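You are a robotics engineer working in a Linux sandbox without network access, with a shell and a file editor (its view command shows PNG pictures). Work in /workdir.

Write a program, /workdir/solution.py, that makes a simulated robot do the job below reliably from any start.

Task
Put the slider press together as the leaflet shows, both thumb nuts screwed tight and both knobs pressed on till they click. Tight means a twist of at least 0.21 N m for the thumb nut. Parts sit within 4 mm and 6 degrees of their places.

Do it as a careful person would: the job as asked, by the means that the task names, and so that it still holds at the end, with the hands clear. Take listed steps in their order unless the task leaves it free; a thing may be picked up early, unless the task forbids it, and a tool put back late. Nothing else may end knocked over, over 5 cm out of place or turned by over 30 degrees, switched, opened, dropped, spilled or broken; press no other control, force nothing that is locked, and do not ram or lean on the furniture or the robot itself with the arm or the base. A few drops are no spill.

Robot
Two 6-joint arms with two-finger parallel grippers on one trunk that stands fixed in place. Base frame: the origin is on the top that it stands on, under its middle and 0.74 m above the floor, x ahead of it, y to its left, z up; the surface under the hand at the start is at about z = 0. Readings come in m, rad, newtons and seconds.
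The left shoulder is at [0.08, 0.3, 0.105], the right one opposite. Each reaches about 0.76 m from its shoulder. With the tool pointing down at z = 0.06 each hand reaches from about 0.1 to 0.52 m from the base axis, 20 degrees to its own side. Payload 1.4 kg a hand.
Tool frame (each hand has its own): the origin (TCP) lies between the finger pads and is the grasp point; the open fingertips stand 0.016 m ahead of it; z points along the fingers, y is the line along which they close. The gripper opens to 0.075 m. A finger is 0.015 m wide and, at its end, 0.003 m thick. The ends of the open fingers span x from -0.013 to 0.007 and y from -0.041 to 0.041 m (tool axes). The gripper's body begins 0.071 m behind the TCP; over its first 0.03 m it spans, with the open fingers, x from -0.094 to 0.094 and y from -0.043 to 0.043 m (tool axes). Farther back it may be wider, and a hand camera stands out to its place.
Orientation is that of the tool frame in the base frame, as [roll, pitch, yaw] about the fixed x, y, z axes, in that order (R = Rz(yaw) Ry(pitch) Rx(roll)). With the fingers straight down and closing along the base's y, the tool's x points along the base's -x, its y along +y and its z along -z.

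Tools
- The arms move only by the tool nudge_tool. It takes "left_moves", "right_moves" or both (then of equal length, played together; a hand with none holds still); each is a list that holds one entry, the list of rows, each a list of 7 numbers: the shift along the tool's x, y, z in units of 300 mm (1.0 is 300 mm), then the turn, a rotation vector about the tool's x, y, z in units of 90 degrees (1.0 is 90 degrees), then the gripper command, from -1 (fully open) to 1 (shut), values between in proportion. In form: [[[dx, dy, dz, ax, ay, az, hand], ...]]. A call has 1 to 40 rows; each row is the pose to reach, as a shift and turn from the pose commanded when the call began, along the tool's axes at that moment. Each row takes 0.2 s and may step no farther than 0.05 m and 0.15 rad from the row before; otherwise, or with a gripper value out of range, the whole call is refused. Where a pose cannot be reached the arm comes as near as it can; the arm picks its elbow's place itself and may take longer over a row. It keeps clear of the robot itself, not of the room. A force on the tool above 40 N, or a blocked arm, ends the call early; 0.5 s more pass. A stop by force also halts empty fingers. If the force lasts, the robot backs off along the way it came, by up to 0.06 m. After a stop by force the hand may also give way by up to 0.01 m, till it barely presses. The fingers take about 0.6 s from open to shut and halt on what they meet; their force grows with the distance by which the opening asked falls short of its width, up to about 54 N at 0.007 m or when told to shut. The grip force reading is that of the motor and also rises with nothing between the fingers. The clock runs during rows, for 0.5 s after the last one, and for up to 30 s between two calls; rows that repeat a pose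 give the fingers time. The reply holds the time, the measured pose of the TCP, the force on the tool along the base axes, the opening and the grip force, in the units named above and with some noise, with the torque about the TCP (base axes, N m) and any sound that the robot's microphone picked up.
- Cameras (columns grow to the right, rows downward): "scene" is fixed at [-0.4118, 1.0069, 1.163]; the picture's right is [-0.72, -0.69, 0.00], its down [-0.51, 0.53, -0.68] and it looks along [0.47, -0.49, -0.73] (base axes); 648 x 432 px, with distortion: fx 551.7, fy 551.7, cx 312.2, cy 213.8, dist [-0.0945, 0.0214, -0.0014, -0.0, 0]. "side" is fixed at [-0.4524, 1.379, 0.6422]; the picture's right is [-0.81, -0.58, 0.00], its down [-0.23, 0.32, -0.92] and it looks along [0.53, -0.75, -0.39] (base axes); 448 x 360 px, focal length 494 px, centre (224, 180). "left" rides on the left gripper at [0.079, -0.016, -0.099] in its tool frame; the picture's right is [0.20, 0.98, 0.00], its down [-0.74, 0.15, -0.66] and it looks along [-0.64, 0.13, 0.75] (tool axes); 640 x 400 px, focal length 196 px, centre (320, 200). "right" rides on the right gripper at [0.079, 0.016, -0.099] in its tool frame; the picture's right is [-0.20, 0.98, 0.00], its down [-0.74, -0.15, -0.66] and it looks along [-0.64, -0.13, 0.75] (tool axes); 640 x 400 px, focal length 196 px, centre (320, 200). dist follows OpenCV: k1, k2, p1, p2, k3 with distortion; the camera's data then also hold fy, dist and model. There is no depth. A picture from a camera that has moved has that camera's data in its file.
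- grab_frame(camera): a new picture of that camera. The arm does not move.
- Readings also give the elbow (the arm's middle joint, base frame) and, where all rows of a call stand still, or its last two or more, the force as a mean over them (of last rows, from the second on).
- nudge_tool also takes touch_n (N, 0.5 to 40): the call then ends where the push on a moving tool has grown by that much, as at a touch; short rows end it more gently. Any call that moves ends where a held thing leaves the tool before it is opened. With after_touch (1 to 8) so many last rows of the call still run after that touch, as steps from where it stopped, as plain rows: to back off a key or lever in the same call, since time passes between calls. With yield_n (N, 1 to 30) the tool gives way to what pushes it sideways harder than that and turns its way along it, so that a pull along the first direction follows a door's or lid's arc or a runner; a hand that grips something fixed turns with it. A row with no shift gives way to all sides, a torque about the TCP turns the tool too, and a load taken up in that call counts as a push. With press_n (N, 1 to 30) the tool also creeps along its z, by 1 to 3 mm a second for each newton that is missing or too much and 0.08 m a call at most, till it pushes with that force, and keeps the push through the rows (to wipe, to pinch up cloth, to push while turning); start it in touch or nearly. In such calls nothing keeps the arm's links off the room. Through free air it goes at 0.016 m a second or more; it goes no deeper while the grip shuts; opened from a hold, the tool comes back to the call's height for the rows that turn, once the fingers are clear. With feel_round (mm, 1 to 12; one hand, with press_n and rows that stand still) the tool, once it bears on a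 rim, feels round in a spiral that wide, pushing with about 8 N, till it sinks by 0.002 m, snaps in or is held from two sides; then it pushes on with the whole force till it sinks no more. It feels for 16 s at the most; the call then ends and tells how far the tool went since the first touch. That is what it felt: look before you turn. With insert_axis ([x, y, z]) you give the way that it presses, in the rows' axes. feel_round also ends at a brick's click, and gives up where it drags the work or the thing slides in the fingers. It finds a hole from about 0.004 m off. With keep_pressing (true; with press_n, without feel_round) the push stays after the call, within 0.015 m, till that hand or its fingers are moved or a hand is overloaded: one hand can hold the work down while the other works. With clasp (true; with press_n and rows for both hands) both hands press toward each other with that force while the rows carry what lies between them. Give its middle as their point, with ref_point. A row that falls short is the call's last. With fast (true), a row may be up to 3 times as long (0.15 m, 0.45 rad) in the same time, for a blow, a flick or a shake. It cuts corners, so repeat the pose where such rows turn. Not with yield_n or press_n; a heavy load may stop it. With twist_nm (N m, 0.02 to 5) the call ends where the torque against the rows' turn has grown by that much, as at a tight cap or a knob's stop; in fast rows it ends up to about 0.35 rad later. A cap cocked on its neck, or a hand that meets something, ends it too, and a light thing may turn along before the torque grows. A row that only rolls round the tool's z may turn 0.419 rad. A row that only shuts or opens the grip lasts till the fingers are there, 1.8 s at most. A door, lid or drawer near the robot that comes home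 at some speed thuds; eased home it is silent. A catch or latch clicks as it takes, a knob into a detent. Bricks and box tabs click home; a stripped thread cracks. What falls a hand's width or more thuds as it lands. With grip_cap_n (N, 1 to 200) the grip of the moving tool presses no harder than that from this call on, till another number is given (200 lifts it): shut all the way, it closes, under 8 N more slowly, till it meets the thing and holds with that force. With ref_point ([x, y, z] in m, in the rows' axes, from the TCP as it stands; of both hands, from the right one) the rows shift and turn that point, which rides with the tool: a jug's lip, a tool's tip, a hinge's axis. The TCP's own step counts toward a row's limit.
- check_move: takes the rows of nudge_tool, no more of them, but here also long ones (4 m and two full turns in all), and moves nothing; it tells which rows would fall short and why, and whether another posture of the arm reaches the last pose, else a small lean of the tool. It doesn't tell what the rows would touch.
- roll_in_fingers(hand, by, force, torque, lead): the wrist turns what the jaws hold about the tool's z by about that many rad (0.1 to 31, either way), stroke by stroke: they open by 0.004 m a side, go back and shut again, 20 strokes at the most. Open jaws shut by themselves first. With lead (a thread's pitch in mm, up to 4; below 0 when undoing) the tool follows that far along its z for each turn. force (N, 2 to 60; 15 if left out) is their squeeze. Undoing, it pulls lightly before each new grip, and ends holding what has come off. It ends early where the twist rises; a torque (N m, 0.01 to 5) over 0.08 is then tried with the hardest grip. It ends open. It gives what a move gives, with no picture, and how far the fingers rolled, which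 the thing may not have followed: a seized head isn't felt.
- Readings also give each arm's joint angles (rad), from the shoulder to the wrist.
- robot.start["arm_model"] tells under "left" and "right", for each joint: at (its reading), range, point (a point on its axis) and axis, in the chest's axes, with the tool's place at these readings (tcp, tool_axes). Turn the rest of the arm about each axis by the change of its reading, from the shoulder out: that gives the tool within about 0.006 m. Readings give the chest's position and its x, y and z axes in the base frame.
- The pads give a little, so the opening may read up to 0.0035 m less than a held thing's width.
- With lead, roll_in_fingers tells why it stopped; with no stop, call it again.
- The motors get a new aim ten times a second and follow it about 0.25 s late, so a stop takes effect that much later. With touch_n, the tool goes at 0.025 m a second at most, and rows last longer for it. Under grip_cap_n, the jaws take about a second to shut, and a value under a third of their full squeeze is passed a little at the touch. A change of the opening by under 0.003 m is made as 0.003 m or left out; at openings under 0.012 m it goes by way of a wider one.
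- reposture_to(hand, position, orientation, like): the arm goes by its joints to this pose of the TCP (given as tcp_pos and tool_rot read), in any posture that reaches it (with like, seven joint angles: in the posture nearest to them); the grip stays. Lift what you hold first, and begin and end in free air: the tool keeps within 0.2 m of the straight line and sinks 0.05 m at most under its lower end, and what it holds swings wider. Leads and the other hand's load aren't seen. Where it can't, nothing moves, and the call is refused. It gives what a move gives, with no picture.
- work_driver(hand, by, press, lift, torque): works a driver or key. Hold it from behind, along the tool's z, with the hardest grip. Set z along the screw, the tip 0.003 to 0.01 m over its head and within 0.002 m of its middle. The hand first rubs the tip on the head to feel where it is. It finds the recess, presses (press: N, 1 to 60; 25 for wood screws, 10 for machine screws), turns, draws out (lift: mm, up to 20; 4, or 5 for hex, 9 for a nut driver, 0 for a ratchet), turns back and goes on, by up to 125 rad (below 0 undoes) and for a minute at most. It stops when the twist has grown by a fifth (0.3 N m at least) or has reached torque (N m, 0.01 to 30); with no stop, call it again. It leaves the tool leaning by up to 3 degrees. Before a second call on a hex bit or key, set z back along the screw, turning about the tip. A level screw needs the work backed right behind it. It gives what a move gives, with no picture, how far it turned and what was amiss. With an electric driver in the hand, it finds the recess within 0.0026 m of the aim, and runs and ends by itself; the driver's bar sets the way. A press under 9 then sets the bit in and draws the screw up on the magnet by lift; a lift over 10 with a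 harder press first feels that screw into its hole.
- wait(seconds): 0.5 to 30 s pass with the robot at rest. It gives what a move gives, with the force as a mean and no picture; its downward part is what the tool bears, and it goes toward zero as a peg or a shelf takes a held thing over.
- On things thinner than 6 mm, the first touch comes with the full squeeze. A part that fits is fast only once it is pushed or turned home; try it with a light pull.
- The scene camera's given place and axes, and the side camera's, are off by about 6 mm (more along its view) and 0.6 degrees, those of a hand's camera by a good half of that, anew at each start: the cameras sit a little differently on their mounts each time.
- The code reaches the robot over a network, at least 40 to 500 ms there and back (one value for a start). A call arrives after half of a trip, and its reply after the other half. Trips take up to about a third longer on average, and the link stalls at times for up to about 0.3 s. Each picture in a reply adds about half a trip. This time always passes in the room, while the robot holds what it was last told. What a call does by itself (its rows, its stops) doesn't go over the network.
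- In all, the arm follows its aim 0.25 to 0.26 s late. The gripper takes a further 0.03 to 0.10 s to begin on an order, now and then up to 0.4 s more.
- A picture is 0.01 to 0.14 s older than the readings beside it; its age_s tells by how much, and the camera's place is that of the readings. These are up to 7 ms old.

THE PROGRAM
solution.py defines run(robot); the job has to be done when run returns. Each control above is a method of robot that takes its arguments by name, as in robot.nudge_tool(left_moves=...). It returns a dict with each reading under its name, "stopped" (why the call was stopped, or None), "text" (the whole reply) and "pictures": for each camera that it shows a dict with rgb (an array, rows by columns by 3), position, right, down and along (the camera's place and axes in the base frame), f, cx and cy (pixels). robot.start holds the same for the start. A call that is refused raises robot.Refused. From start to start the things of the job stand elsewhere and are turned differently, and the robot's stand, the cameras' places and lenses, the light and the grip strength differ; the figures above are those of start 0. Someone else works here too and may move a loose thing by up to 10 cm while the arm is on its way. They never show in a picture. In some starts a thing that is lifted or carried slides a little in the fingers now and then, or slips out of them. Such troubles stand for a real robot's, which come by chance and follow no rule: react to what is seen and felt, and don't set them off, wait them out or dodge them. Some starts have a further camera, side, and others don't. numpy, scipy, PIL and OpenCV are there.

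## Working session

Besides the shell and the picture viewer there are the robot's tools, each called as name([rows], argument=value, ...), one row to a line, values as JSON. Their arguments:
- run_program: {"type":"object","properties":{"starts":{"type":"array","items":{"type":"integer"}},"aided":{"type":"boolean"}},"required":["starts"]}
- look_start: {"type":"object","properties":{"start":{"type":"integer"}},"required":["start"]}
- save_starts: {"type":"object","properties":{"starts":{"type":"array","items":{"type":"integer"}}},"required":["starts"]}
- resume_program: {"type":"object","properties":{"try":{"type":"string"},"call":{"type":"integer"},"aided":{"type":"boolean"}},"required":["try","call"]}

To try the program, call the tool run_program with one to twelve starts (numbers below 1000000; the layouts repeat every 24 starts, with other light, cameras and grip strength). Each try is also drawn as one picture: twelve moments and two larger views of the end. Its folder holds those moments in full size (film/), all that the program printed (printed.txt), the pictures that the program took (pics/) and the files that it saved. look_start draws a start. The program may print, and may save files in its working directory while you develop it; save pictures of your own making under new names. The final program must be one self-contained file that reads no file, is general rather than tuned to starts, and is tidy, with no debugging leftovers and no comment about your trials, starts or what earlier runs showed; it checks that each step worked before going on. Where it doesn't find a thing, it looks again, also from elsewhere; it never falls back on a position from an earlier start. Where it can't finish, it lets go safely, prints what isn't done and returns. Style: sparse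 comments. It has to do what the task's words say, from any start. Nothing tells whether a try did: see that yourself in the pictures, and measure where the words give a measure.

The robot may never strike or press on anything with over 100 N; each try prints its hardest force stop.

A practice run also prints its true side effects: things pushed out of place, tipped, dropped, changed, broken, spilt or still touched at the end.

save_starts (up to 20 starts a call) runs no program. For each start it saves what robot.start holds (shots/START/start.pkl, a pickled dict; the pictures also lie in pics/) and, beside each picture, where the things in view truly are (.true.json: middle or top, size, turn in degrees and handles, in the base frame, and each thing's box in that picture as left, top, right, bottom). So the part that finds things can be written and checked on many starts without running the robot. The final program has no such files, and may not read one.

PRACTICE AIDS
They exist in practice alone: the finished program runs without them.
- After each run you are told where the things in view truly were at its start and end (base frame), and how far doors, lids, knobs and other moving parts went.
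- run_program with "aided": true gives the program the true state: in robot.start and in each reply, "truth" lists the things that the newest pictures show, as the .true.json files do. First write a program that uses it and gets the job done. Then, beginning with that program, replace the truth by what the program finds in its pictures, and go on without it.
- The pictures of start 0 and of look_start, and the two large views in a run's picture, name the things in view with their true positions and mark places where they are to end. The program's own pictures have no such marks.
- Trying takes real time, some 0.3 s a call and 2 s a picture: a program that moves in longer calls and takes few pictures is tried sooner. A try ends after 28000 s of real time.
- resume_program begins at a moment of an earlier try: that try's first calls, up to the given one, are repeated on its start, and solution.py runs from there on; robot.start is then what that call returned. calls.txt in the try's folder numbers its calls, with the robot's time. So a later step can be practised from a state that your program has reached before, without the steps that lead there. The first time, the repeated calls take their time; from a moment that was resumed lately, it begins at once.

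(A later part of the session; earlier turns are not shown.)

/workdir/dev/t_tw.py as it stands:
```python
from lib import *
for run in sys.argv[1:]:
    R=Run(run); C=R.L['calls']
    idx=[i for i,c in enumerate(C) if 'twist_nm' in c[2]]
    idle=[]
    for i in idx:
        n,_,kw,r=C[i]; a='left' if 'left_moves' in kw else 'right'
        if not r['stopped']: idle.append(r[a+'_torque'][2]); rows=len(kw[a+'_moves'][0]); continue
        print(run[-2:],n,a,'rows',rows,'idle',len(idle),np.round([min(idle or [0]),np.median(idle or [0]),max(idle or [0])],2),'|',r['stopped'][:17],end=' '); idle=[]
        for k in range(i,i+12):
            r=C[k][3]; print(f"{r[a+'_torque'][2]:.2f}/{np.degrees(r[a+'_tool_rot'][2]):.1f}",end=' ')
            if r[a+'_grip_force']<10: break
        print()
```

run_program(starts=[169,173,174,175,176,179,180,181,182,185,187,188], aided=false)

```text
start 169: the program ran to its end; ended at 1853 s after 818 calls; force stops 0; side effects: none; picture: runs/032_start169/film.png
truly, at the start (base frame, m): press bridge middle [0.366, 0.378, 0.014], turned -84.0 degrees; forming disc middle [0.452, 0.172, 0.006], turned -125.0 degrees; forming ring middle [0.176, 0.289, 0.029], turned 123.0 degrees; plunger middle [0.256, -0.227, 0.061], turned -78.0 degrees; guide bush middle [0.156, 0.485, 0.019], turned -61.0 degrees; forming disc middle [0.161, 0.413, 0.014], turned -78.0 degrees; forming ring middle [0.451, 0.387, 0.026], turned 12.0 degrees; plunger middle [0.517, -0.185, 0.057], turned -42.0 degrees; guide bush middle [0.342, 0.624, 0.011], turned -125.0 degrees; thumb nut middle [0.049, -0.136, 0.008], turned -83.0 degrees; press knob middle [0.355, -0.098, 0.025], turned 99.0 degrees; thumb nut middle [0.419, -0.077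, 0.016], turned 116.0 degrees; press knob middle [0.255, -0.084, 0.025], turned -19.0 degrees; blue board middle [0.351, -0.207, 0.004], turned -91.0 degrees; blue board middle [0.291, 0.404, 0.004], turned -88.0 degrees; press base middle [0.308, 0.1, 0.065], turned -90.0 degrees
truly, at the end (base frame, m): press bridge middle [0.308, 0.101, 0.109], turned 90.0 degrees; forming disc middle [0.308, 0.058, 0.031], turned -105.0 degrees; forming ring middle [0.308, 0.058, 0.04], turned 114.0 degrees; plunger middle [0.308, 0.058, 0.09], turned -47.0 degrees; guide bush middle [0.308, 0.058, 0.114], turned -161.0 degrees; forming disc middle [0.308, 0.142, 0.031], turned 180.0 degrees; forming ring middle [0.307, 0.142, 0.04], turned -32.0 degrees; plunger middle [0.307, 0.142, 0.09], turned 20.0 degrees; guide bush middle [0.307, 0.142, 0.114], turned 151.0 degrees; thumb nut middle [0.308, 0.207, 0.122], turned 95.0 degrees; press knob middle [0.307, 0.142, 0.146], turned 112.0 degrees; thumb nut middle [0.308, -0.007, 0.122], turned 122.0 degrees; press knob middle [0.308, 0.058, 0.146], turned 6.0 degrees; blue board middle [0.291, 0.404, 0.004], turned -88.0 degrees
[818] The press is together.
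calls 818 t 1853 cpu 111 wall 2183 259 199

start 173: the program ran to its end; ended at 1901 s after 849 calls; force stops 1, the hardest at 57 N; side effects: none; picture: runs/032_start173/film.png
truly, at the start (base frame, m): press bridge middle [0.572, 0.346, 0.012], turned -25.0 degrees; forming disc middle [0.17, 0.356, 0.006], turned -95.0 degrees; forming ring middle [0.243, 0.492, 0.026], turned -3.0 degrees; plunger middle [0.184, -0.192, 0.061], turned 57.0 degrees; guide bush middle [0.353, 0.306, 0.019], turned 94.0 degrees; forming disc middle [0.391, 0.472, 0.014], turned -3.0 degrees; forming ring middle [0.279, 0.298, 0.029], turned 152.0 degrees; plunger middle [0.366, -0.211, 0.061], turned 3.0 degrees; guide bush middle [0.203, 0.136, 0.011], turned 38.0 degrees; thumb nut middle [0.515, -0.046, 0.008], turned 105.0 degrees; press knob middle [0.34, -0.399, 0.025], turned -94.0 degrees; thumb nut middle [0.224, -0.382, 0.016], turned 110.0 degrees; press knob middle [0.448, -0.366, 0.025], turned -56.0 degrees; blue board middle [0.312, -0.284, 0.004], turned -70.0 degrees; blue board middle [0.388, 0.365, 0.004], turned -90.0 degrees; press base middle [0.358, 0.05, 0.065], turned -90.0 degrees
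truly, at the end (base frame, m): press bridge middle [0.358, 0.051, 0.109], turned -90.0 degrees; forming disc middle [0.358, 0.092, 0.031], turned 175.0 degrees; forming ring middle [0.358, 0.092, 0.04], turned -17.0 degrees; plunger middle [0.358, 0.008, 0.09], turned 73.0 degrees; guide bush middle [0.358, 0.008, 0.114], turned 67.0 degrees; forming disc middle [0.358, 0.008, 0.031], turned -2.0 degrees; forming ring middle [0.358, 0.008, 0.04], turned -173.0 degrees; plunger middle [0.358, 0.092, 0.09], turned 33.0 degrees; guide bush middle [0.358, 0.092, 0.114], turned 59.0 degrees; thumb nut middle [0.358, 0.157, 0.122], turned 107.0 degrees; press knob middle [0.358, 0.008, 0.146], turned -25.0 degrees; thumb nut middle [0.358, -0.057, 0.122], turned -168.0 degrees; press knob middle [0.358, 0.092, 0.146], turned 3.0 degrees; blue board middle [0.388, 0.365, 0.004], turned -90.0 degrees; blue board middle [0.312, -0.284, 0.004], turned -70.0 degrees
[849] The press is together.
calls 849 t 1901 cpu 76 wall 2191 251 178

start 174: the program ran to its end; ended at 1621 s after 819 calls; force stops 0; side effects: none; picture: runs/032_start174/film.png
truly, at the start (base frame, m): press bridge middle [0.5, 0.718, 0.012], turned -41.0 degrees; forming disc middle [0.163, 0.267, 0.006], turned 173.0 degrees; forming ring middle [0.16, 0.382, 0.021], turned -104.0 degrees; plunger middle [0.277, 0.071, 0.061], turned -162.0 degrees; guide bush middle [0.158, 0.785, 0.011], turned 83.0 degrees; forming disc middle [0.484, 0.234, 0.006], turned -26.0 degrees; forming ring middle [0.27, 0.7, 0.029], turned -127.0 degrees; plunger middle [0.214, -0.112, 0.061], turned -109.0 degrees; guide bush middle [0.268, 0.617, 0.019], turned 124.0 degrees; thumb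 nut middle [0.125, -0.025, 0.016], turned 22.0 degrees; press knob middle [0.232, -0.005, 0.025], turned 169.0 degrees; thumb nut middle [0.346, -0.054, 0.016], turned -76.0 degrees; press knob middle [0.509, 0.111, 0.017], turned -173.0 degrees; press base middle [0.358, 0.3, 0.065], turned -90.0 degrees; leaflet middle [0.659, 0.314, 0.133], turned -92.0 degrees; blue board middle [0.255, -0.028, 0.004], turned -111.0 degrees
truly, at the end (base frame, m): press bridge middle [0.357, 0.3, 0.109], turned -90.0 degrees; forming disc middle [0.358, 0.342, 0.031], turned -149.0 degrees; forming ring middle [0.357, 0.258, 0.04], turned -148.0 degrees; plunger middle [0.356, 0.258, 0.09], turned -133.0 degrees; guide bush middle [0.358, 0.343, 0.114], turned 19.0 degrees; forming disc middle [0.358, 0.257, 0.031], turned -69.0 degrees; forming ring middle [0.357, 0.342, 0.04], turned 20.0 degrees; plunger middle [0.357, 0.343, 0.09], turned -36.0 degrees; guide bush middle [0.357, 0.258, 0.114], turned 55.0 degrees; thumb nut middle [0.357, 0.193, 0.122], turned 59.0 degrees; press knob middle [0.356, 0.258, 0.146], turned -143.0 degrees; thumb nut middle [0.358, 0.407, 0.122], turned -28.0 degrees; press knob middle [0.357, 0.343, 0.146], turned -145.0 degrees; blue board middle [0.322, 0.68, 0.004], turned -95.0 degrees; ground round panel middle [0.258, -0.87, 0.034], turned -90.0 degrees; panel holder middle [0.258, -0.87, 0.008], turned -90.0 degrees
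[91] left disc: a disc is not where it was
[819] The press is together.
calls 819 t 1621 cpu 59 wall 1807 242 181

start 175: the program ran to its end; ended at 1626 s after 756 calls; force stops 0; side effects: none; picture: runs/032_start175/film.png
truly, at the start (base frame, m): press bridge middle [0.594, 0.184, 0.011], turned -39.0 degrees; forming disc middle [0.219, -0.016, 0.006], turned 105.0 degrees; forming ring middle [0.201, 0.337, 0.021], turned 36.0 degrees; plunger middle [0.29, -0.607, 0.061], turned -9.0 degrees; guide bush middle [0.478, 0.346, 0.011], turned 153.0 degrees; forming disc middle [0.1, -0.023, 0.006], turned 99.0 degrees; forming ring middle [0.147, 0.157, 0.021], turned -111.0 degrees; plunger middle [0.602, -0.487, 0.053], turned 26.0 degrees; guide bush middle [0.493, -0.05, 0.011], turned 76.0 degrees; thumb nut middle [0.291, -0.43, 0.016], turned 62.0 degrees; press knob middle [0.142, -0.219, 0.017], turned 88.0 degrees; thumb nut middle [0.424, -0.433, 0.016], turned -83.0 degrees; press knob middle [0.471, -0.24, 0.017], turned 179.0 degrees; blue board middle [0.401, 0.176, 0.004], turned -90.0 degrees; press base middle [0.358, -0.15, 0.065], turned -90.0 degrees; blue board middle [0.306, -0.502, 0.004], turned -105.0 degrees
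truly, at the end (base frame, m): press bridge middle [0.358, -0.151, 0.109], turned -90.0 degrees; forming disc middle [0.357, -0.108, 0.031], turned 22.0 degrees; forming ring middle [0.358, -0.192, 0.04], turned -116.0 degrees; plunger middle [0.357, -0.108, 0.09], turned 71.0 degrees; guide bush middle [0.357, -0.192, 0.114], turned 76.0 degrees; forming disc middle [0.358, -0.192, 0.031], turned -91.0 degrees; forming ring middle [0.357, -0.108, 0.04], turned -136.0 degrees; plunger middle [0.357, -0.192, 0.09], turned 60.0 degrees; guide bush middle [0.357, -0.108, 0.114], turned 47.0 degrees; thumb nut middle [0.358, -0.257, 0.122], turned 72.0 degrees; press knob middle [0.357, -0.192, 0.146], turned -139.0 degrees; thumb nut middle [0.357, -0.043, 0.122], turned -35.0 degrees; press knob middle [0.357, -0.108, 0.146], turned 160.0 degrees; blue board middle [0.306, -0.502, 0.004], turned -105.0 degrees; plain patty middle [0.163, 0.94, 0.017], turned -90.0 degrees; cheese-topped patty middle [0.253, 0.94, 0.018], turned -90.0 degrees
[613] right bush: a bush is not where it was
[756] The press is together.
calls 756 t 1626 cpu 61 wall 1923 241 181

start 176: the program ran to its end; ended at 1641 s after 804 calls; force stops 0; side effects: none; picture: runs/032_start176/film.png
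truly, at the start (base frame, m): press bridge middle [0.559, 0.517, 0.012], turned -167.0 degrees; forming disc middle [0.307, 0.686, 0.006], turned 159.0 degrees; forming ring middle [0.365, 0.366, 0.029], turned 9.0 degrees; plunger middle [0.511, -0.059, 0.061], turned 51.0 degrees; guide bush middle [0.332, 0.53, 0.019], turned -70.0 degrees; forming disc middle [0.171, 0.446, 0.006], turned -63.0 degrees; forming ring middle [0.478, 0.254, 0.021], turned -26.0 degrees; plunger middle [0.394, -0.144, 0.061], turned -53.0 degrees; guide bush middle [0.398, 0.436, 0.019], turned -7.0 degrees; thumb nut middle [0.419, -0.294, 0.016], turned 11.0 degrees; press knob middle [0.174, 0.023, 0.017], turned 26.0 degrees; thumb nut middle [0.273, -0.214, 0.016], turned 19.0 degrees; press knob middle [0.238, -0.002, 0.017], turned -56.0 degrees; blue board middle [0.388, -0.165, 0.004], turned -90.0 degrees; press base middle [0.358, 0.15, 0.065], turned -90.0 degrees; blue board middle [0.388, 0.465, 0.004], turned -90.0 degrees
truly, at the end (base frame, m): press bridge middle [0.357, 0.149, 0.109], turned 90.0 degrees; forming disc middle [0.358, 0.192, 0.031], turned -177.0 degrees; forming ring middle [0.358, 0.108, 0.04], turned 18.0 degrees; plunger middle [0.357, 0.192, 0.09], turned 76.0 degrees; guide bush middle [0.357, 0.192, 0.114], turned -124.0 degrees; forming disc middle [0.358, 0.108, 0.031], turned -92.0 degrees; forming ring middle [0.358, 0.192, 0.04], turned 11.0 degrees; plunger middle [0.357, 0.108, 0.09], turned -22.0 degrees; guide bush middle [0.357, 0.107, 0.114], turned -58.0 degrees; thumb nut middle [0.358, 0.043, 0.122], turned 43.0 degrees; press knob middle [0.357, 0.108, 0.146], turned 51.0 degrees; thumb nut middle [0.358, 0.257, 0.122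], turned 60.0 degrees; press knob middle [0.357, 0.192, 0.146], turned -15.0 degrees; blue board middle [0.388, 0.465, 0.004], turned -90.0 degrees; ground round panel middle [0.258, -1.02, 0.034], turned -90.0 degrees
[156] left ring: a ring slipped out of the fingers
[242] left plunger: a plunger slipped out of the fingers
[804] The press is together.
calls 804 t 1641 cpu 59 wall 1936 242 182

start 179: the program ran to its end; ended at 2125 s after 975 calls; force stops 0; side effects: none; picture: runs/032_start179/film.png
truly, at the start (base frame, m): press bridge middle [0.575, 0.282, 0.012], turned 23.0 degrees; forming disc middle [0.394, 0.246, 0.014], turned 107.0 degrees; forming ring middle [0.503, 0.016, 0.021], turned -121.0 degrees; plunger middle [0.453, -0.244, 0.057], turned 130.0 degrees; guide bush middle [0.286, 0.189, 0.019], turned 135.0 degrees; forming disc middle [0.118, 0.167, 0.006], turned -40.0 degrees; forming ring middle [0.197, 0.037, 0.021], turned -1.0 degrees; plunger middle [0.22, -0.443, 0.061], turned -111.0 degrees; guide bush middle [0.375, 0.417, 0.019], turned -56.0 degrees; thumb nut middle [0.453, -0.45, 0.016], turned 20.0 degrees; press knob middle [0.375, -0.385, 0.025], turned -145.0 degrees; thumb nut middle [0.378, -0.486, 0.016], turned 110.0 degrees; press knob middle [0.558, -0.494, 0.017], turned 91.0 degrees; blue board middle [0.394, 0.286, 0.004], turned -92.0 degrees; blue board middle [0.35, -0.393, 0.004], turned -95.0 degrees; press base middle [0.358, -0.05, 0.065], turned -90.0 degrees
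truly, at the end (base frame, m): press bridge middle [0.357, -0.05, 0.109], turned -90.0 degrees; forming disc middle [0.358, -0.008, 0.031], turned -17.0 degrees; forming ring middle [0.357, -0.092, 0.04], turned -146.0 degrees; plunger middle [0.358, -0.092, 0.09], turned 95.0 degrees; guide bush middle [0.358, -0.092, 0.114], turned 115.0 degrees; forming disc middle [0.358, -0.092, 0.031], turned 12.0 degrees; forming ring middle [0.358, -0.008, 0.04], turned -4.0 degrees; plunger middle [0.358, -0.009, 0.09], turned -29.0 degrees; guide bush middle [0.358, -0.008, 0.114], turned -116.0 degrees; thumb nut middle [0.358, 0.057, 0.122], turned 73.0 degrees; press knob middle [0.358, -0.009, 0.146], turned -91.0 degrees; thumb nut middle [0.358, -0.157, 0.122], turned 152.0 degrees; press knob middle [0.358, -0.092, 0.146], turned 141.0 degrees; blue board middle [0.35, -0.393, 0.004], turned -95.0 degrees
[240] left plunger: the plunger does not go down
[322] bridge: a bridge slipped out of the fingers
[334] bridge: a bridge is not where it was
[975] The press is together.
calls 975 t 2125 cpu 85 wall 2326 252 182

start 180: the program ran to its end; ended at 1802 s after 808 calls; force stops 0; side effects: none; picture: runs/032_start180/film.png
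truly, at the start (base frame, m): press bridge middle [0.445, 0.519, 0.013], turned -115.0 degrees; forming disc middle [0.278, 0.373, 0.014], turned 132.0 degrees; forming ring middle [0.438, 0.233, 0.029], turned -120.0 degrees; plunger middle [0.26, -0.171, 0.061], turned -68.0 degrees; guide bush middle [0.187, 0.184, 0.011], turned 30.0 degrees; forming disc middle [0.497, 0.086, 0.006], turned 136.0 degrees; forming ring middle [0.183, 0.101, 0.021], turned -51.0 degrees; plunger middle [0.388, -0.199, 0.061], turned 37.0 degrees; guide bush middle [0.669, 0.367, 0.011], turned 131.0 degrees; thumb nut middle [0.303, -0.257, 0.016], turned -125.0 degrees; press knob middle [0.136, -0.166, 0.017], turned 120.0 degrees; thumb nut middle [0.611, -0.311, 0.008], turned -163.0 degrees; press knob middle [0.516, -0.242, 0.025], turned -127.0 degrees; blue board middle [0.398, -0.252, 0.004], turned -88.0 degrees; blue board middle [0.388, 0.365, 0.004], turned -90.0 degrees; press base middle [0.358, 0.05, 0.065], turned -90.0 degrees
truly, at the end (base frame, m): press bridge middle [0.358, 0.05, 0.109], turned 90.0 degrees; forming disc middle [0.358, 0.008, 0.031], turned 139.0 degrees; forming ring middle [0.358, 0.092, 0.04], turned -93.0 degrees; plunger middle [0.357, 0.008, 0.09], turned -50.0 degrees; guide bush middle [0.358, 0.008, 0.114], turned -1.0 degrees; forming disc middle [0.358, 0.092, 0.031], turned -41.0 degrees; forming ring middle [0.358, 0.008, 0.04], turned -41.0 degrees; plunger middle [0.358, 0.092, 0.09], turned 66.0 degrees; guide bush middle [0.358, 0.092, 0.115], turned 96.0 degrees; thumb nut middle [0.358, -0.057, 0.122], turned -112.0 degrees; press knob middle [0.357, 0.008, 0.146], turned -173.0 degrees; thumb nut middle [0.358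, 0.157, 0.122], turned -120.0 degrees; press knob middle [0.358, 0.092, 0.146], turned -84.0 degrees; blue board middle [0.388, 0.365, 0.004], turned -90.0 degrees
[808] The press is together.
calls 808 t 1802 cpu 56 wall 2052 242 181

start 181: the program ran to its end; ended at 1554 s after 731 calls; force stops 0; side effects: none; picture: runs/032_start181/film.png
truly, at the start (base frame, m): press bridge middle [0.456, 0.595, 0.014], turned -94.0 degrees; forming disc middle [0.339, 0.641, 0.014], turned 70.0 degrees; forming ring middle [0.33, 0.801, 0.021], turned -102.0 degrees; plunger middle [0.233, -0.114, 0.061], turned 107.0 degrees; guide bush middle [0.394, 0.551, 0.019], turned 140.0 degrees; forming disc middle [0.479, 0.353, 0.006], turned 64.0 degrees; forming ring middle [0.245, 0.625, 0.029], turned -109.0 degrees; plunger middle [0.419, -0.167, 0.061], turned 102.0 degrees; guide bush middle [0.4, 0.724, 0.019], turned 73.0 degrees; thumb nut middle [0.175, 0.159, 0.008], turned 150.0 degrees; press knob middle [0.496, 0.001, 0.025], turned -56.0 degrees; thumb nut middle [0.481, 0.107, 0.011], turned 160.0 degrees; press knob middle [0.351, -0.153, 0.025], turned 112.0 degrees; press base middle [0.358, 0.3, 0.065], turned -90.0 degrees; leaflet middle [0.666, 0.294, 0.133], turned -89.0 degrees; blue board middle [0.356, -0.036, 0.004], turned -91.0 degrees
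truly, at the end (base frame, m): press bridge middle [0.358, 0.299, 0.109], turned 90.0 degrees; forming disc middle [0.358, 0.342, 0.031], turned 98.0 degrees; forming ring middle [0.358, 0.341, 0.04], turned -154.0 degrees; plunger middle [0.358, 0.258, 0.09], turned 158.0 degrees; guide bush middle [0.358, 0.257, 0.114], turned 92.0 degrees; forming disc middle [0.358, 0.257, 0.031], turned 9.0 degrees; forming ring middle [0.358, 0.258, 0.04], turned -165.0 degrees; plunger middle [0.359, 0.341, 0.09], turned 165.0 degrees; guide bush middle [0.358, 0.341, 0.114], turned 35.0 degrees; thumb nut middle [0.358, 0.193, 0.122], turned 139.0 degrees; press knob middle [0.358, 0.257, 0.146], turned -25.0 degrees; thumb nut middle [0.358, 0.407, 0.122], turned 74.0 degrees; press knob middle [0.359, 0.341, 0.146], turned -176.0 degrees; blue board middle [0.351, 0.602, 0.004], turned -94.0 degrees; ground round panel middle [0.258, -0.87, 0.034], turned -90.0 degrees; panel holder middle [0.258, -0.87, 0.008], turned -90.0 degrees
[731] The press is together.
calls 731 t 1554 cpu 82 wall 1923 261 201

start 182: the program ran to its end; ended at 1949 s after 908 calls; force stops 0; side effects: none; picture: runs/032_start182/film.png
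truly, at the start (base frame, m): press bridge middle [0.515, 0.255, 0.014], turned -89.0 degrees; forming disc middle [0.253, 0.064, 0.014], turned -34.0 degrees; forming ring middle [0.083, 0.134, 0.021], turned -55.0 degrees; plunger middle [0.133, -0.481, 0.053], turned -129.0 degrees; guide bush middle [0.354, 0.35, 0.011], turned -95.0 degrees; forming disc middle [0.448, 0.041, 0.014], turned 106.0 degrees; forming ring middle [0.624, 0.07, 0.021], turned -54.0 degrees; plunger middle [0.343, -0.614, 0.061], turned -170.0 degrees; guide bush middle [0.158, 0.316, 0.011], turned -140.0 degrees; thumb nut middle [0.23, -0.135, 0.008], turned 131.0 degrees; press knob middle [0.253, -0.542, 0.025], turned -79.0 degrees; thumb nut middle [0.467, -0.225, 0.008], turned -61.0 degrees; press knob middle [0.248, -0.605, 0.025], turned -111.0 degrees; blue board middle [0.388, 0.165, 0.004], turned -90.0 degrees; press base middle [0.358, -0.15, 0.065], turned -90.0 degrees; leaflet middle [0.636, -0.24, 0.133], turned -80.0 degrees
truly, at the end (base frame, m): press bridge middle [0.357, -0.149, 0.109], turned -90.0 degrees; forming disc middle [0.358, -0.108, 0.031], turned -145.0 degrees; forming ring middle [0.358, -0.108, 0.04], turned -66.0 degrees; plunger middle [0.358, -0.108, 0.09], turned -30.0 degrees; guide bush middle [0.358, -0.108, 0.114], turned -147.0 degrees; forming disc middle [0.358, -0.192, 0.031], turned -28.0 degrees; forming ring middle [0.358, -0.192, 0.04], turned -98.0 degrees; plunger middle [0.357, -0.193, 0.09], turned -93.0 degrees; guide bush middle [0.358, -0.192, 0.114], turned 135.0 degrees; thumb nut middle [0.358, -0.043, 0.122], turned 109.0 degrees; press knob middle [0.358, -0.108, 0.146], turned 9.0 degrees; thumb nut middle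 [0.358, -0.257, 0.122], turned -134.0 degrees; press knob middle [0.358, -0.193, 0.146], turned -31.0 degrees; blue board middle [0.304, -0.503, 0.004], turned -97.0 degrees
[908] The press is together.
calls 908 t 1949 cpu 63 wall 2242 243 183

start 185: the program ran to its end; ended at 1716 s after 848 calls; force stops 0; side effects: none; picture: runs/032_start185/film.png
truly, at the start (base frame, m): press bridge middle [0.524, 0.286, 0.012], turned 10.0 degrees; forming disc middle [0.446, 0.398, 0.014], turned -11.0 degrees; forming ring middle [0.21, 0.278, 0.029], turned 77.0 degrees; plunger middle [0.343, -0.269, 0.061], turned 163.0 degrees; guide bush middle [0.284, 0.397, 0.019], turned -134.0 degrees; forming disc middle [0.458, 0.162, 0.013], turned -159.0 degrees; forming ring middle [0.181, 0.495, 0.021], turned -63.0 degrees; plunger middle [0.211, -0.421, 0.061], turned -21.0 degrees; guide bush middle [0.196, 0.042, 0.011], turned 168.0 degrees; thumb nut middle [0.362, -0.172, 0.012], turned 45.0 degrees; press knob middle [0.156, -0.036, 0.017], turned 42.0 degrees; thumb nut middle [0.427, -0.32, 0.016], turned -175.0 degrees; press knob middle [0.354, -0.562, 0.016], turned -137.0 degrees; blue board middle [0.343, 0.297, 0.004], turned -87.0 degrees; blue board middle [0.308, -0.33, 0.004], turned -76.0 degrees; press base middle [0.308, 0.0, 0.065], turned -90.0 degrees
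truly, at the end (base frame, m): press bridge middle [0.308, -0.001, 0.109], turned -90.0 degrees; forming disc middle [0.308, -0.043, 0.031], turned -1.0 degrees; forming ring middle [0.308, 0.041, 0.04], turned 13.0 degrees; plunger middle [0.308, 0.042, 0.09], turned -146.0 degrees; guide bush middle [0.307, 0.042, 0.114], turned 161.0 degrees; forming ring middle [0.308, -0.042, 0.04], turned -101.0 degrees; plunger middle [0.308, -0.043, 0.09], turned 63.0 degrees; guide bush middle [0.308, -0.043, 0.114], turned 154.0 degrees; thumb nut middle [0.308, 0.107, 0.122], turned -84.0 degrees; press knob middle [0.308, -0.043, 0.146], turned 23.0 degrees; thumb nut middle [0.308, -0.107, 0.122], turned -147.0 degrees; press knob middle [0.308, 0.042, 0.146], turned 147.0 degrees; blue board middle [0.308, -0.33, 0.004], turned -76.0 degrees; blue board middle [0.343, 0.297, 0.004], turned -87.0 degrees
[848] The press is together.
calls 848 t 1716 cpu 118 wall 2055 256 179

start 187: the program ran to its end; ended at 1810 s after 816 calls; force stops 0; side effects: none; picture: runs/032_start187/film.png
truly, at the start (base frame, m): press bridge middle [0.468, 0.469, 0.014], turned -85.0 degrees; forming disc middle [0.226, 0.581, 0.014], turned 70.0 degrees; forming ring middle [0.198, 0.162, 0.021], turned 109.0 degrees; plunger middle [0.276, -0.146, 0.061], turned -67.0 degrees; guide bush middle [0.558, 0.398, 0.011], turned 167.0 degrees; forming disc middle [0.39, 0.587, 0.014], turned 174.0 degrees; forming ring middle [0.394, 0.478, 0.029], turned 163.0 degrees; plunger middle [0.344, -0.298, 0.061], turned -134.0 degrees; guide bush middle [0.494, 0.167, 0.011], turned -22.0 degrees; thumb nut middle [0.503, -0.213, 0.016], turned 56.0 degrees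; press knob middle [0.188, 0.041, 0.017], turned 15.0 degrees; thumb nut middle [0.447, -0.186, 0.016], turned -36.0 degrees; press knob middle [0.435, -0.295, 0.025], turned 15.0 degrees; blue board middle [0.39, -0.183, 0.004], turned -93.0 degrees; blue board middle [0.363, 0.459, 0.004], turned -85.0 degrees; press base middle [0.358, 0.15, 0.065], turned -90.0 degrees
truly, at the end (base frame, m): press bridge middle [0.358, 0.149, 0.109], turned 90.0 degrees; forming disc middle [0.358, 0.107, 0.031], turned 27.0 degrees; forming ring middle [0.358, 0.192, 0.04], turned 139.0 degrees; plunger middle [0.357, 0.108, 0.09], turned -37.0 degrees; guide bush middle [0.358, 0.192, 0.114], turned 143.0 degrees; forming disc middle [0.358, 0.192, 0.031], turned -175.0 degrees; forming ring middle [0.357, 0.108, 0.04], turned 152.0 degrees; plunger middle [0.358, 0.192, 0.09], turned -77.0 degrees; guide bush middle [0.357, 0.108, 0.114], turned -5.0 degrees; thumb nut middle [0.358, 0.257, 0.122], turned -84.0 degrees; press knob middle [0.357, 0.108, 0.146], turned 49.0 degrees; thumb nut middle [0.358, 0.043, 0.122], turned -19.0 degrees; press knob middle [0.358, 0.192, 0.146], turned 76.0 degrees; blue board middle [0.363, 0.459, 0.004], turned -85.0 degrees; ground round panel middle [0.258, -1.02, 0.034], turned -90.0 degrees
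[816] The press is together.
calls 816 t 1810 cpu 60 wall 2123 242 181

start 188: the program ran to its end; ended at 1838 s after 912 calls; force stops 0; side effects: none; picture: runs/032_start188/film.png
truly, at the start (base frame, m): press bridge middle [0.522, 0.459, 0.014], turned -90.0 degrees; forming disc middle [0.321, 0.224, 0.013], turned 94.0 degrees; forming ring middle [0.437, 0.489, 0.029], turned -90.0 degrees; plunger middle [0.186, 0.023, 0.053], turned -158.0 degrees; guide bush middle [0.355, 0.349, 0.019], turned 178.0 degrees; forming disc middle [0.17, 0.117, 0.006], turned -171.0 degrees; forming ring middle [0.223, 0.549, 0.021], turned -153.0 degrees; plunger middle [0.156, -0.336, 0.053], turned -73.0 degrees; guide bush middle [0.606, 0.38, 0.011], turned 87.0 degrees; thumb nut middle [0.488, -0.382, 0.013], turned 83.0 degrees; press knob middle [0.375, -0.356, 0.025], turned 93.0 degrees; thumb nut middle [0.17, -0.118, 0.008], turned 65.0 degrees; press knob middle [0.54, -0.23, 0.017], turned -62.0 degrees; blue board middle [0.388, 0.365, 0.004], turned -90.0 degrees; blue board middle [0.321, -0.283, 0.004], turned -74.0 degrees; press base middle [0.358, 0.05, 0.065], turned -90.0 degrees
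truly, at the end (base frame, m): press bridge middle [0.358, 0.05, 0.109], turned 90.0 degrees; forming disc middle [0.358, 0.092, 0.031], turned -14.0 degrees; forming ring middle [0.358, 0.092, 0.04], turned -101.0 degrees; plunger middle [0.358, 0.008, 0.09], turned -140.0 degrees; guide bush middle [0.358, 0.008, 0.114], turned 115.0 degrees; forming disc middle [0.357, 0.008, 0.031], turned -127.0 degrees; forming ring middle [0.358, 0.008, 0.04], turned 167.0 degrees; plunger middle [0.358, 0.092, 0.09], turned 25.0 degrees; guide bush middle [0.358, 0.092, 0.114], turned 42.0 degrees; thumb nut middle [0.358, 0.157, 0.122], turned -160.0 degrees; press knob middle [0.358, 0.008, 0.146], turned 155.0 degrees; thumb nut middle [0.358, -0.057, 0.122], turned 32.0 degrees; press knob middle [0.358, 0.092, 0.146], turned -20.0 degrees; blue board middle [0.388, 0.365, 0.004], turned -90.0 degrees
[215] left plunger: a plunger is not where it was
[912] The press is together.
calls 912 t 1838 cpu 133 wall 2242 270 210
```

```bash
cd /workdir && ls runs | tail -14 && grep -n '!!' runs/032_start173/log.txt | cut -c1-260 | head -30; python3 dev/t_tw.py $(ls -d runs/032_* | xargs -n1 basename) 2>&1 | tail -30
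```

```text
030_start147
031_start144
032_start169
032_start173
032_start174
032_start175
032_start176
032_start179
032_start180
032_start181
032_start182
032_start185
032_start187
032_start188
364: 465  1050  1077  !! nudge_tool stopped in row 4 (right hand): the torque grew by the amount asked; the commanded pose is now the measured one {'stopped in row 4 (right hand)': 'the torque grew by the amount asked; the commanded pose is now the measured on
447: 638  1416  1602  !! nudge_tool stopped in row 4 (left hand): the torque grew by the amount asked; the commanded pose is now the measured one {'stopped in row 4 (left hand)': 'the torque grew by the amount asked; the commanded pose is now the measured one'
493: 686  1519  1743  !! nudge_tool stopped in row 5 (left hand): the force on the tool passed its limit at 57 N (the readings are from after the stop); the commanded pose is now the measured one {'stops so far': '1, the hardest at 57 N', 'stopped in row 5 (le
495: 687  1521  1749  !! nudge_tool None {'stops so far': '1, the hardest at 57 N'}
497: 688  1522  1753   !! nudge_tool None {'stops so far': '1, the hardest at 57 N'}
499: 689  1524  1756   !! nudge_tool None {'stops so far': '1, the hardest at 57 N'}
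505: 691  1528  1760  !! nudge_tool None {'stops so far': '1, the hardest at 57 N'}
507: 693  1530  1761  !! nudge_tool None {'stops so far': '1, the hardest at 57 N'}
509: 695  1534  1763  !! nudge_tool None {'stops so far': '1, the hardest at 57 N'}
510: 696  1538  1765  !! nudge_tool None {'stops so far': '1, the hardest at 57 N'}
512: 697  1540  1766  !! nudge_tool None {'stops so far': '1, the hardest at 57 N'}
513: 698  1543  1768  !! nudge_tool None {'stops so far': '1, the hardest at 57 N'}
514: 699  1546  1770  !! nudge_tool None {'stops so far': '1, the hardest at 57 N'}
515: 700  1550  1771  !! nudge_tool None {'stops so far': '1, the hardest at 57 N'}
517: 701  1551  1773  !! nudge_tool None {'stops so far': '1, the hardest at 57 N'}
519: 702  1553  1774 !! nudge_tool None {'stops so far': '1, the hardest at 57 N'}
522: 704  1559  1780  !! nudge_tool None {'stops so far': '1, the hardest at 57 N'}
526: 706  1568  1788  !! nudge_tool None {'stops so far': '1, the hardest at 57 N'}
527: 707  1569  1789  !! nudge_tool None {'stops so far': '1, the hardest at 57 N'}
528: 708  1573  1792  !! nudge_tool None {'stops so far': '1, the hardest at 57 N'}
529: 709  1576  1794  !! nudge_tool None {'stops so far': '1, the hardest at 57 N'}
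530: 710  1579  1798  !! nudge_tool None {'stops so far': '1, the hardest at 57 N'}
535: 712  1581  1799  !! nudge_tool None {'stops so far': '1, the hardest at 57 N'}
536: 713  1584  1802  !! nudge_tool None {'stops so far': '1, the hardest at 57 N'}
541: 715  1588  1810  !! nudge_tool None {'stops so far': '1, the hardest at 57 N'}
545: 717  1595  1827  !! nudge_tool None {'stops so far': '1, the hardest at 57 N'}
549: 719  1596  1832  !! nudge_tool None {'stops so far': '1, the hardest at 57 N'}
551: 720  1598  1833   !! nudge_tool None {'stops so far': '1, the hardest at 57 N'}
553: 721  1600  1834   !! nudge_tool None {'stops so far': '1, the hardest at 57 N'}
559: 723  1601  1836   !! nudge_tool None {'stops so far': '1, the hardest at 57 N'}
69 465 left rows 2 idle 32 [-0.06  0.1   0.17] | stopped in row 17 -0.12/92.3 0.29/92.1 0.30/90.7 0.27/88.8 0.24/86.4 0.25/84.1 0.37/82.9 0.41/81.2 0.40/79.1 0.10/77.5 
69 633 left rows 18 idle 33 [-0.01  0.12  0.27] | stopped in row 2  0.06/75.9 0.30/75.7 0.53/75.1 0.12/72.1 
73 465 right rows 19 idle 18 [0.03 0.12 0.16] | stopped in row 4  -0.10/-84.6 0.19/-84.9 0.38/-85.7 0.41/-87.3 0.48/-88.9 0.11/-91.4 
73 638 left rows 2 idle 34 [0.04 0.1  0.39] | stopped in row 4  -0.22/-146.6 0.13/-146.8 0.32/-147.3 0.44/-148.8 0.48/-150.3 0.07/-153.5 
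74 466 left rows 2 idle 32 [-0.04  0.11  0.15] | stopped in row 17 -0.07/125.0 0.20/124.8 0.32/123.7 0.39/122.1 0.40/120.5 0.45/118.3 0.10/116.0 
74 622 left rows 2 idle 32 [0.03 0.11 0.15] | stopped in row 17 -0.02/154.2 0.19/153.8 0.32/153.0 0.37/151.3 0.34/149.4 0.28/147.0 0.29/144.6 0.18/142.5 0.12/139.9 0.15/138.3 0.25/136.7 0.32/135.2 
75 416 right rows 19 idle 18 [-0.07  0.11  0.16] | stopped in row 7  -0.09/-113.9 0.20/-114.3 0.26/-115.4 0.54/-116.7 0.10/-119.0 
75 552 right rows 19 idle 18 [-0.01  0.12  0.14] | stopped in row 8  -0.08/-151.2 0.23/-151.6 0.31/-152.7 0.36/-154.3 0.43/-156.0 0.40/-157.7 0.54/-159.4 0.10/-161.9 
76 457 left rows 19 idle 18 [0.05 0.12 0.19] | stopped in row 5  -0.13/-174.8 0.19/-175.2 0.35/-175.8 0.42/-177.5 0.45/-179.1 0.45/179.0 0.53/177.4 0.11/174.3 
76 623 left rows 2 idle 34 [0.   0.12 0.39] | stopped in row 4  -0.06/-140.1 0.19/-140.3 0.37/-140.6 0.52/-141.8 0.12/-144.9 
79 596 left rows 19 idle 18 [0.06 0.09 0.15] | stopped in row 5  -0.03/-176.2 0.23/-176.7 0.37/-177.7 0.37/-179.3 0.41/179.0 0.42/177.2 0.49/175.3 0.14/172.4 
79 762 right rows 2 idle 32 [0.04 0.11 0.15] | stopped in row 18 -0.05/164.9 0.28/164.7 0.36/163.4 0.42/161.6 0.44/160.1 0.53/158.7 0.09/155.9 
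80 426 right rows 19 idle 18 [0.05 0.1  0.14] | stopped in row 5  -0.08/-98.5 0.23/-98.8 0.36/-100.0 0.42/-101.5 0.56/-103.4 0.08/-105.5 
80 593 left rows 2 idle 32 [0.01 0.11 0.16] | stopped in row 18 -0.02/111.4 0.16/111.2 0.28/110.3 0.37/108.8 0.44/106.9 0.49/105.2 0.09/102.7 
81 410 left rows 19 idle 18 [0.05 0.12 0.17] | stopped in row 7  -0.03/-173.1 0.21/-173.3 0.33/-174.4 0.34/-176.0 0.41/-177.9 0.45/-179.7 0.50/178.7 0.10/175.9 
81 551 left rows 19 idle 18 [-0.01  0.1   0.16] | stopped in row 5  -0.03/-119.7 0.09/-120.1 0.29/-121.0 0.39/-122.6 0.41/-124.2 0.44/-126.0 0.07/-128.8 
82 515 right rows 2 idle 32 [0.03 0.11 0.16] | stopped in row 18 -0.03/176.4 0.13/176.1 0.37/175.2 0.40/173.5 0.41/171.9 0.39/169.7 0.35/167.3 0.28/165.0 0.24/162.3 0.18/159.7 0.12/157.9 0.17/156.3 
82 533 right rows 2 idle 0 [0. 0. 0.] | stopped in row 4  -0.10/-83.1 0.25/-83.3 0.38/-84.3 0.43/-85.9 0.47/-88.0 0.08/-90.2 
82 699 right rows 2 idle 34 [0.04 0.12 0.44] | stopped in row 3  0.01/-91.0 0.30/-91.1 0.44/-91.6 0.59/-93.3 0.06/-96.8 
85 471 right rows 2 idle 32 [0.06 0.12 0.18] | stopped in row 18 -0.06/163.3 0.18/163.0 0.32/162.1 0.40/160.5 0.43/158.8 0.44/157.3 0.44/155.4 0.44/152.5 0.40/150.4 0.37/147.9 0.24/145.6 0.28/143.6 
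85 648 left rows 18 idle 33 [-0.07  0.1   0.16] | stopped in row 2  -0.01/54.8 0.21/54.5 0.45/53.6 0.45/51.9 0.49/50.5 0.07/47.4 
87 439 left rows 19 idle 18 [0.02 0.11 0.17] | stopped in row 6  -0.02/178.5 0.27/178.2 0.36/177.2 0.41/175.3 0.45/173.6 0.48/171.8 0.12/169.6 
87 624 left rows 2 idle 34 [-0.02  0.12  0.65] | stopped in row 4  -0.16/-156.5 0.20/-156.7 0.36/-157.0 0.41/-158.4 0.30/-160.2 0.52/-161.9 0.09/-165.1 
88 540 right rows 2 idle 32 [-0.01  0.11  0.16] | stopped in row 17 -0.08/175.4 0.14/175.1 0.29/173.9 0.37/172.1 0.39/170.4 0.39/168.5 0.40/166.5 0.45/165.0 0.08/162.3 
88 720 left rows 2 idle 34 [0.01 0.11 0.48] | stopped in row 3  -0.03/-149.5 0.26/-149.6 0.47/-150.0 0.10/-152.4 
```

View /workdir/runs/032_start185/film.png

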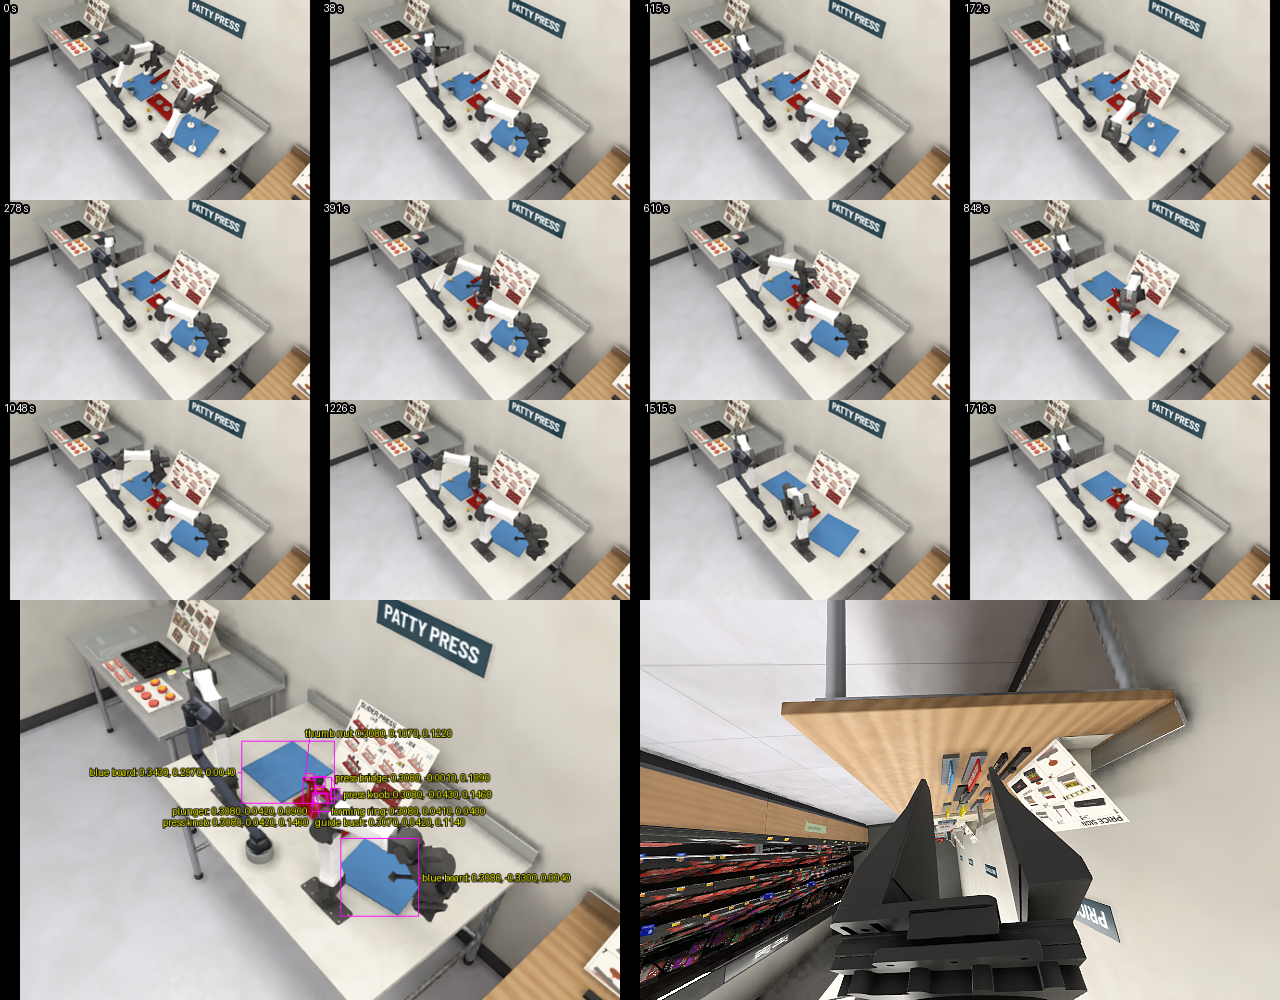

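```bash
cd /workdir && cat dev/t_tw.py; grep -n -E 'advance|LOCATE' runs/032_start185/log.txt | head -12 | cut -c1-200; echo; sed -n 478,512p runs/032_start173/log.txt | grep -v "nudge_tool None" | cut -c1-200
```

```text
from lib import *
for run in sys.argv[1:]:
    R=Run(run); C=R.L['calls']
    idx=[i for i,c in enumerate(C) if 'twist_nm' in c[2]]
    idle=[]
    for i in idx:
        n,_,kw,r=C[i]; a='left' if 'left_moves' in kw else 'right'
        if not r['stopped']: idle.append(r[a+'_torque'][2]); rows=len(kw[a+'_moves'][0]); continue
        print(run[-2:],n,a,'rows',rows,'idle',len(idle),np.round([min(idle or [0]),np.median(idle or [0]),max(idle or [0])],2),'|',r['stopped'][:17],end=' '); idle=[]
        for k in range(i,i+12):
            r=C[k][3]; print(f"{r[a+'_torque'][2]:.2f}/{np.degrees(r[a+'_tool_rot'][2]):.1f}",end=' ')
            if r[a+'_grip_force']<10: break
        print()
31:  92   172   407 === advance right disc
57: 118   228   448   LOCATE [0.82, 0.93, 0.93, 0.89] [ -0.2 -41.8  25.3] tilt [0.1 0.1] 
58: 118   228   448 === advance right disc
59: 118   228   448 === advance left disc
85: 143   273   483   LOCATE [0.91, 0.88, 0.92, 0.34] [-0.7 42.  24.7] tilt [-0.4  0.2] 
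86: 143   273   483 === advance left disc
87: 143   273   483 === advance right ring
120: 176   340   536   LOCATE [0.88, 0.71, 0.69, 0.54, 0.38, 0.31, 0.31, 0.3] [ -0.1 -41.7  19.3] tilt [-0.4  0. ] 
121: 176   340   536 === advance right ring
122: 176   340   536 === advance left ring
155: 208   406   578   LOCATE [0.94, 0.71, 0.59, 0.57, 0.43, 0.37, 0.35, 0.28] [-0.2 41.4 19.3] tilt [-0.2 -0.4] 
156: 208   406   578 === advance left ring

 672  1490  1689   LOCATE [0.75, 0.67, 0.36, 0.38, 0.3, 0.69, 0.69, 0.33, 0.3, 0.26, 0.16, 0.24, 0.21, 0.27, 0.16, 0.26, 0.25] [ -0.1 -41.8 114.1] tilt [-0.5  0.4] 
 672  1490  1689 === advance right bush
 672  1490  1689 press_home right bush
 672  1490  1689  close_on left bush@[354.7   7.7 128. ]t0 cost 0.0 steep 23 at [ 0.  0. 22.] open 0.036
 674  1491  1691   still bush True [0.74] [-1.2 -0.7  0.1 -0.  -0.1  0. ] 
 676  1493  1692   still bush True [0.72] [ 0.5  0.8  0.6 -0.  -0.1  0. ] 
 677  1497  1694   settle [ 0.2 -0.2  0.6 -0.1 -0.1 -0. ]
 679  1503  1697   settle [ 0.4  0.1 -0.3  0.1  0.  -0. ]
 680  1505  1700   grip 0 -> 26.5 57.8
 681  1505  1701  held [0.69] 0.69 1 [ 0.3 -0.1  0.   0.1  0.2  0. ] w 26.5
 681  1505  1701  press [0.83, 0.63] [-0.4 -0.4  0.2  0.2 -0.2  0.2]
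 681  1505  1701  SIGHT [ -0.4 -40.9 114.4] tilt [0.2 0.2]  F [-1.1, 1.4, 0.7]
 683  1511  1718  bear 8 None F [-1.1, 0.6, 5.9] [ -1.  -41.6 113.9] tilt [ 0.1 -0.5]
 684  1514  1727  bear 14 None F [-1.2, 1.5, 12.1] [ -1.4 -40.8 112.5] tilt [ 0.1 -0.7]
 685  1517  1737  bear 20 None F [-1.4, 0.3, 19.1] [ -2.2 -39.6 111.5] tilt [ 0.2 -1. ]
 686  1519  1743  !! nudge_tool stopped in row 5 (left hand): the force on the tool passed its limit at 57 N (the readings are from after the stop); the commanded pose is now the measured one {'stops 
 686  1519  1743  bear 25 stopped in row 5 (left hand): the force on the tool passed its limit at 57 N (the readings are from after the stop); the commanded pose is now the measured one F [3.4, -3.5, 
 687  1521  1749  leave left bush@[352.7   7.9 115.7]t1 right bush 
 688  1522  1753   grip 35 -> 35.0 0.2
 690  1524  1756   press [0.58, 0.68] [ 0.4 -0.6 -0.3  0.1 -0.4  0.3]
 690  1524  1756   LOCATE [0.58, 0.68, 0.68, 0.69, 0.36, 0.38, 0.26, 0.21, 0.19, 0.25, 0.22, 0.17, 0.22, 0.27, 0.19, 0.25, 0.26] [ -0.4 -41.7 103.2] tilt [-0.5  0.6] 
 690  1524  1756 === advance left bush
 690  1524  1757 move left bush@[201.2 136.8  13.3]t0 cost 0.6 steep 15 at [ 0.  0. 19.] open 0.043 cpu 1
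 690  1524  1757 close_on left bush@[201.2 136.8  13.3]t0 cost 0.6 steep 15 at [ 0.  0. 19.] open 0.043
 692  1528  1760  still bush True [0.76] [ 0.9 -0.6 -0.1  0.  -0.   0. ] 
 694  1530  1762  still bush True [0.71] [-0.  -0.2 -0.8  0.  -0.  -0. ] 
 696  1538  1765  settle [-0.9  1.8  0.1  0.2  0.3  0.2]
```

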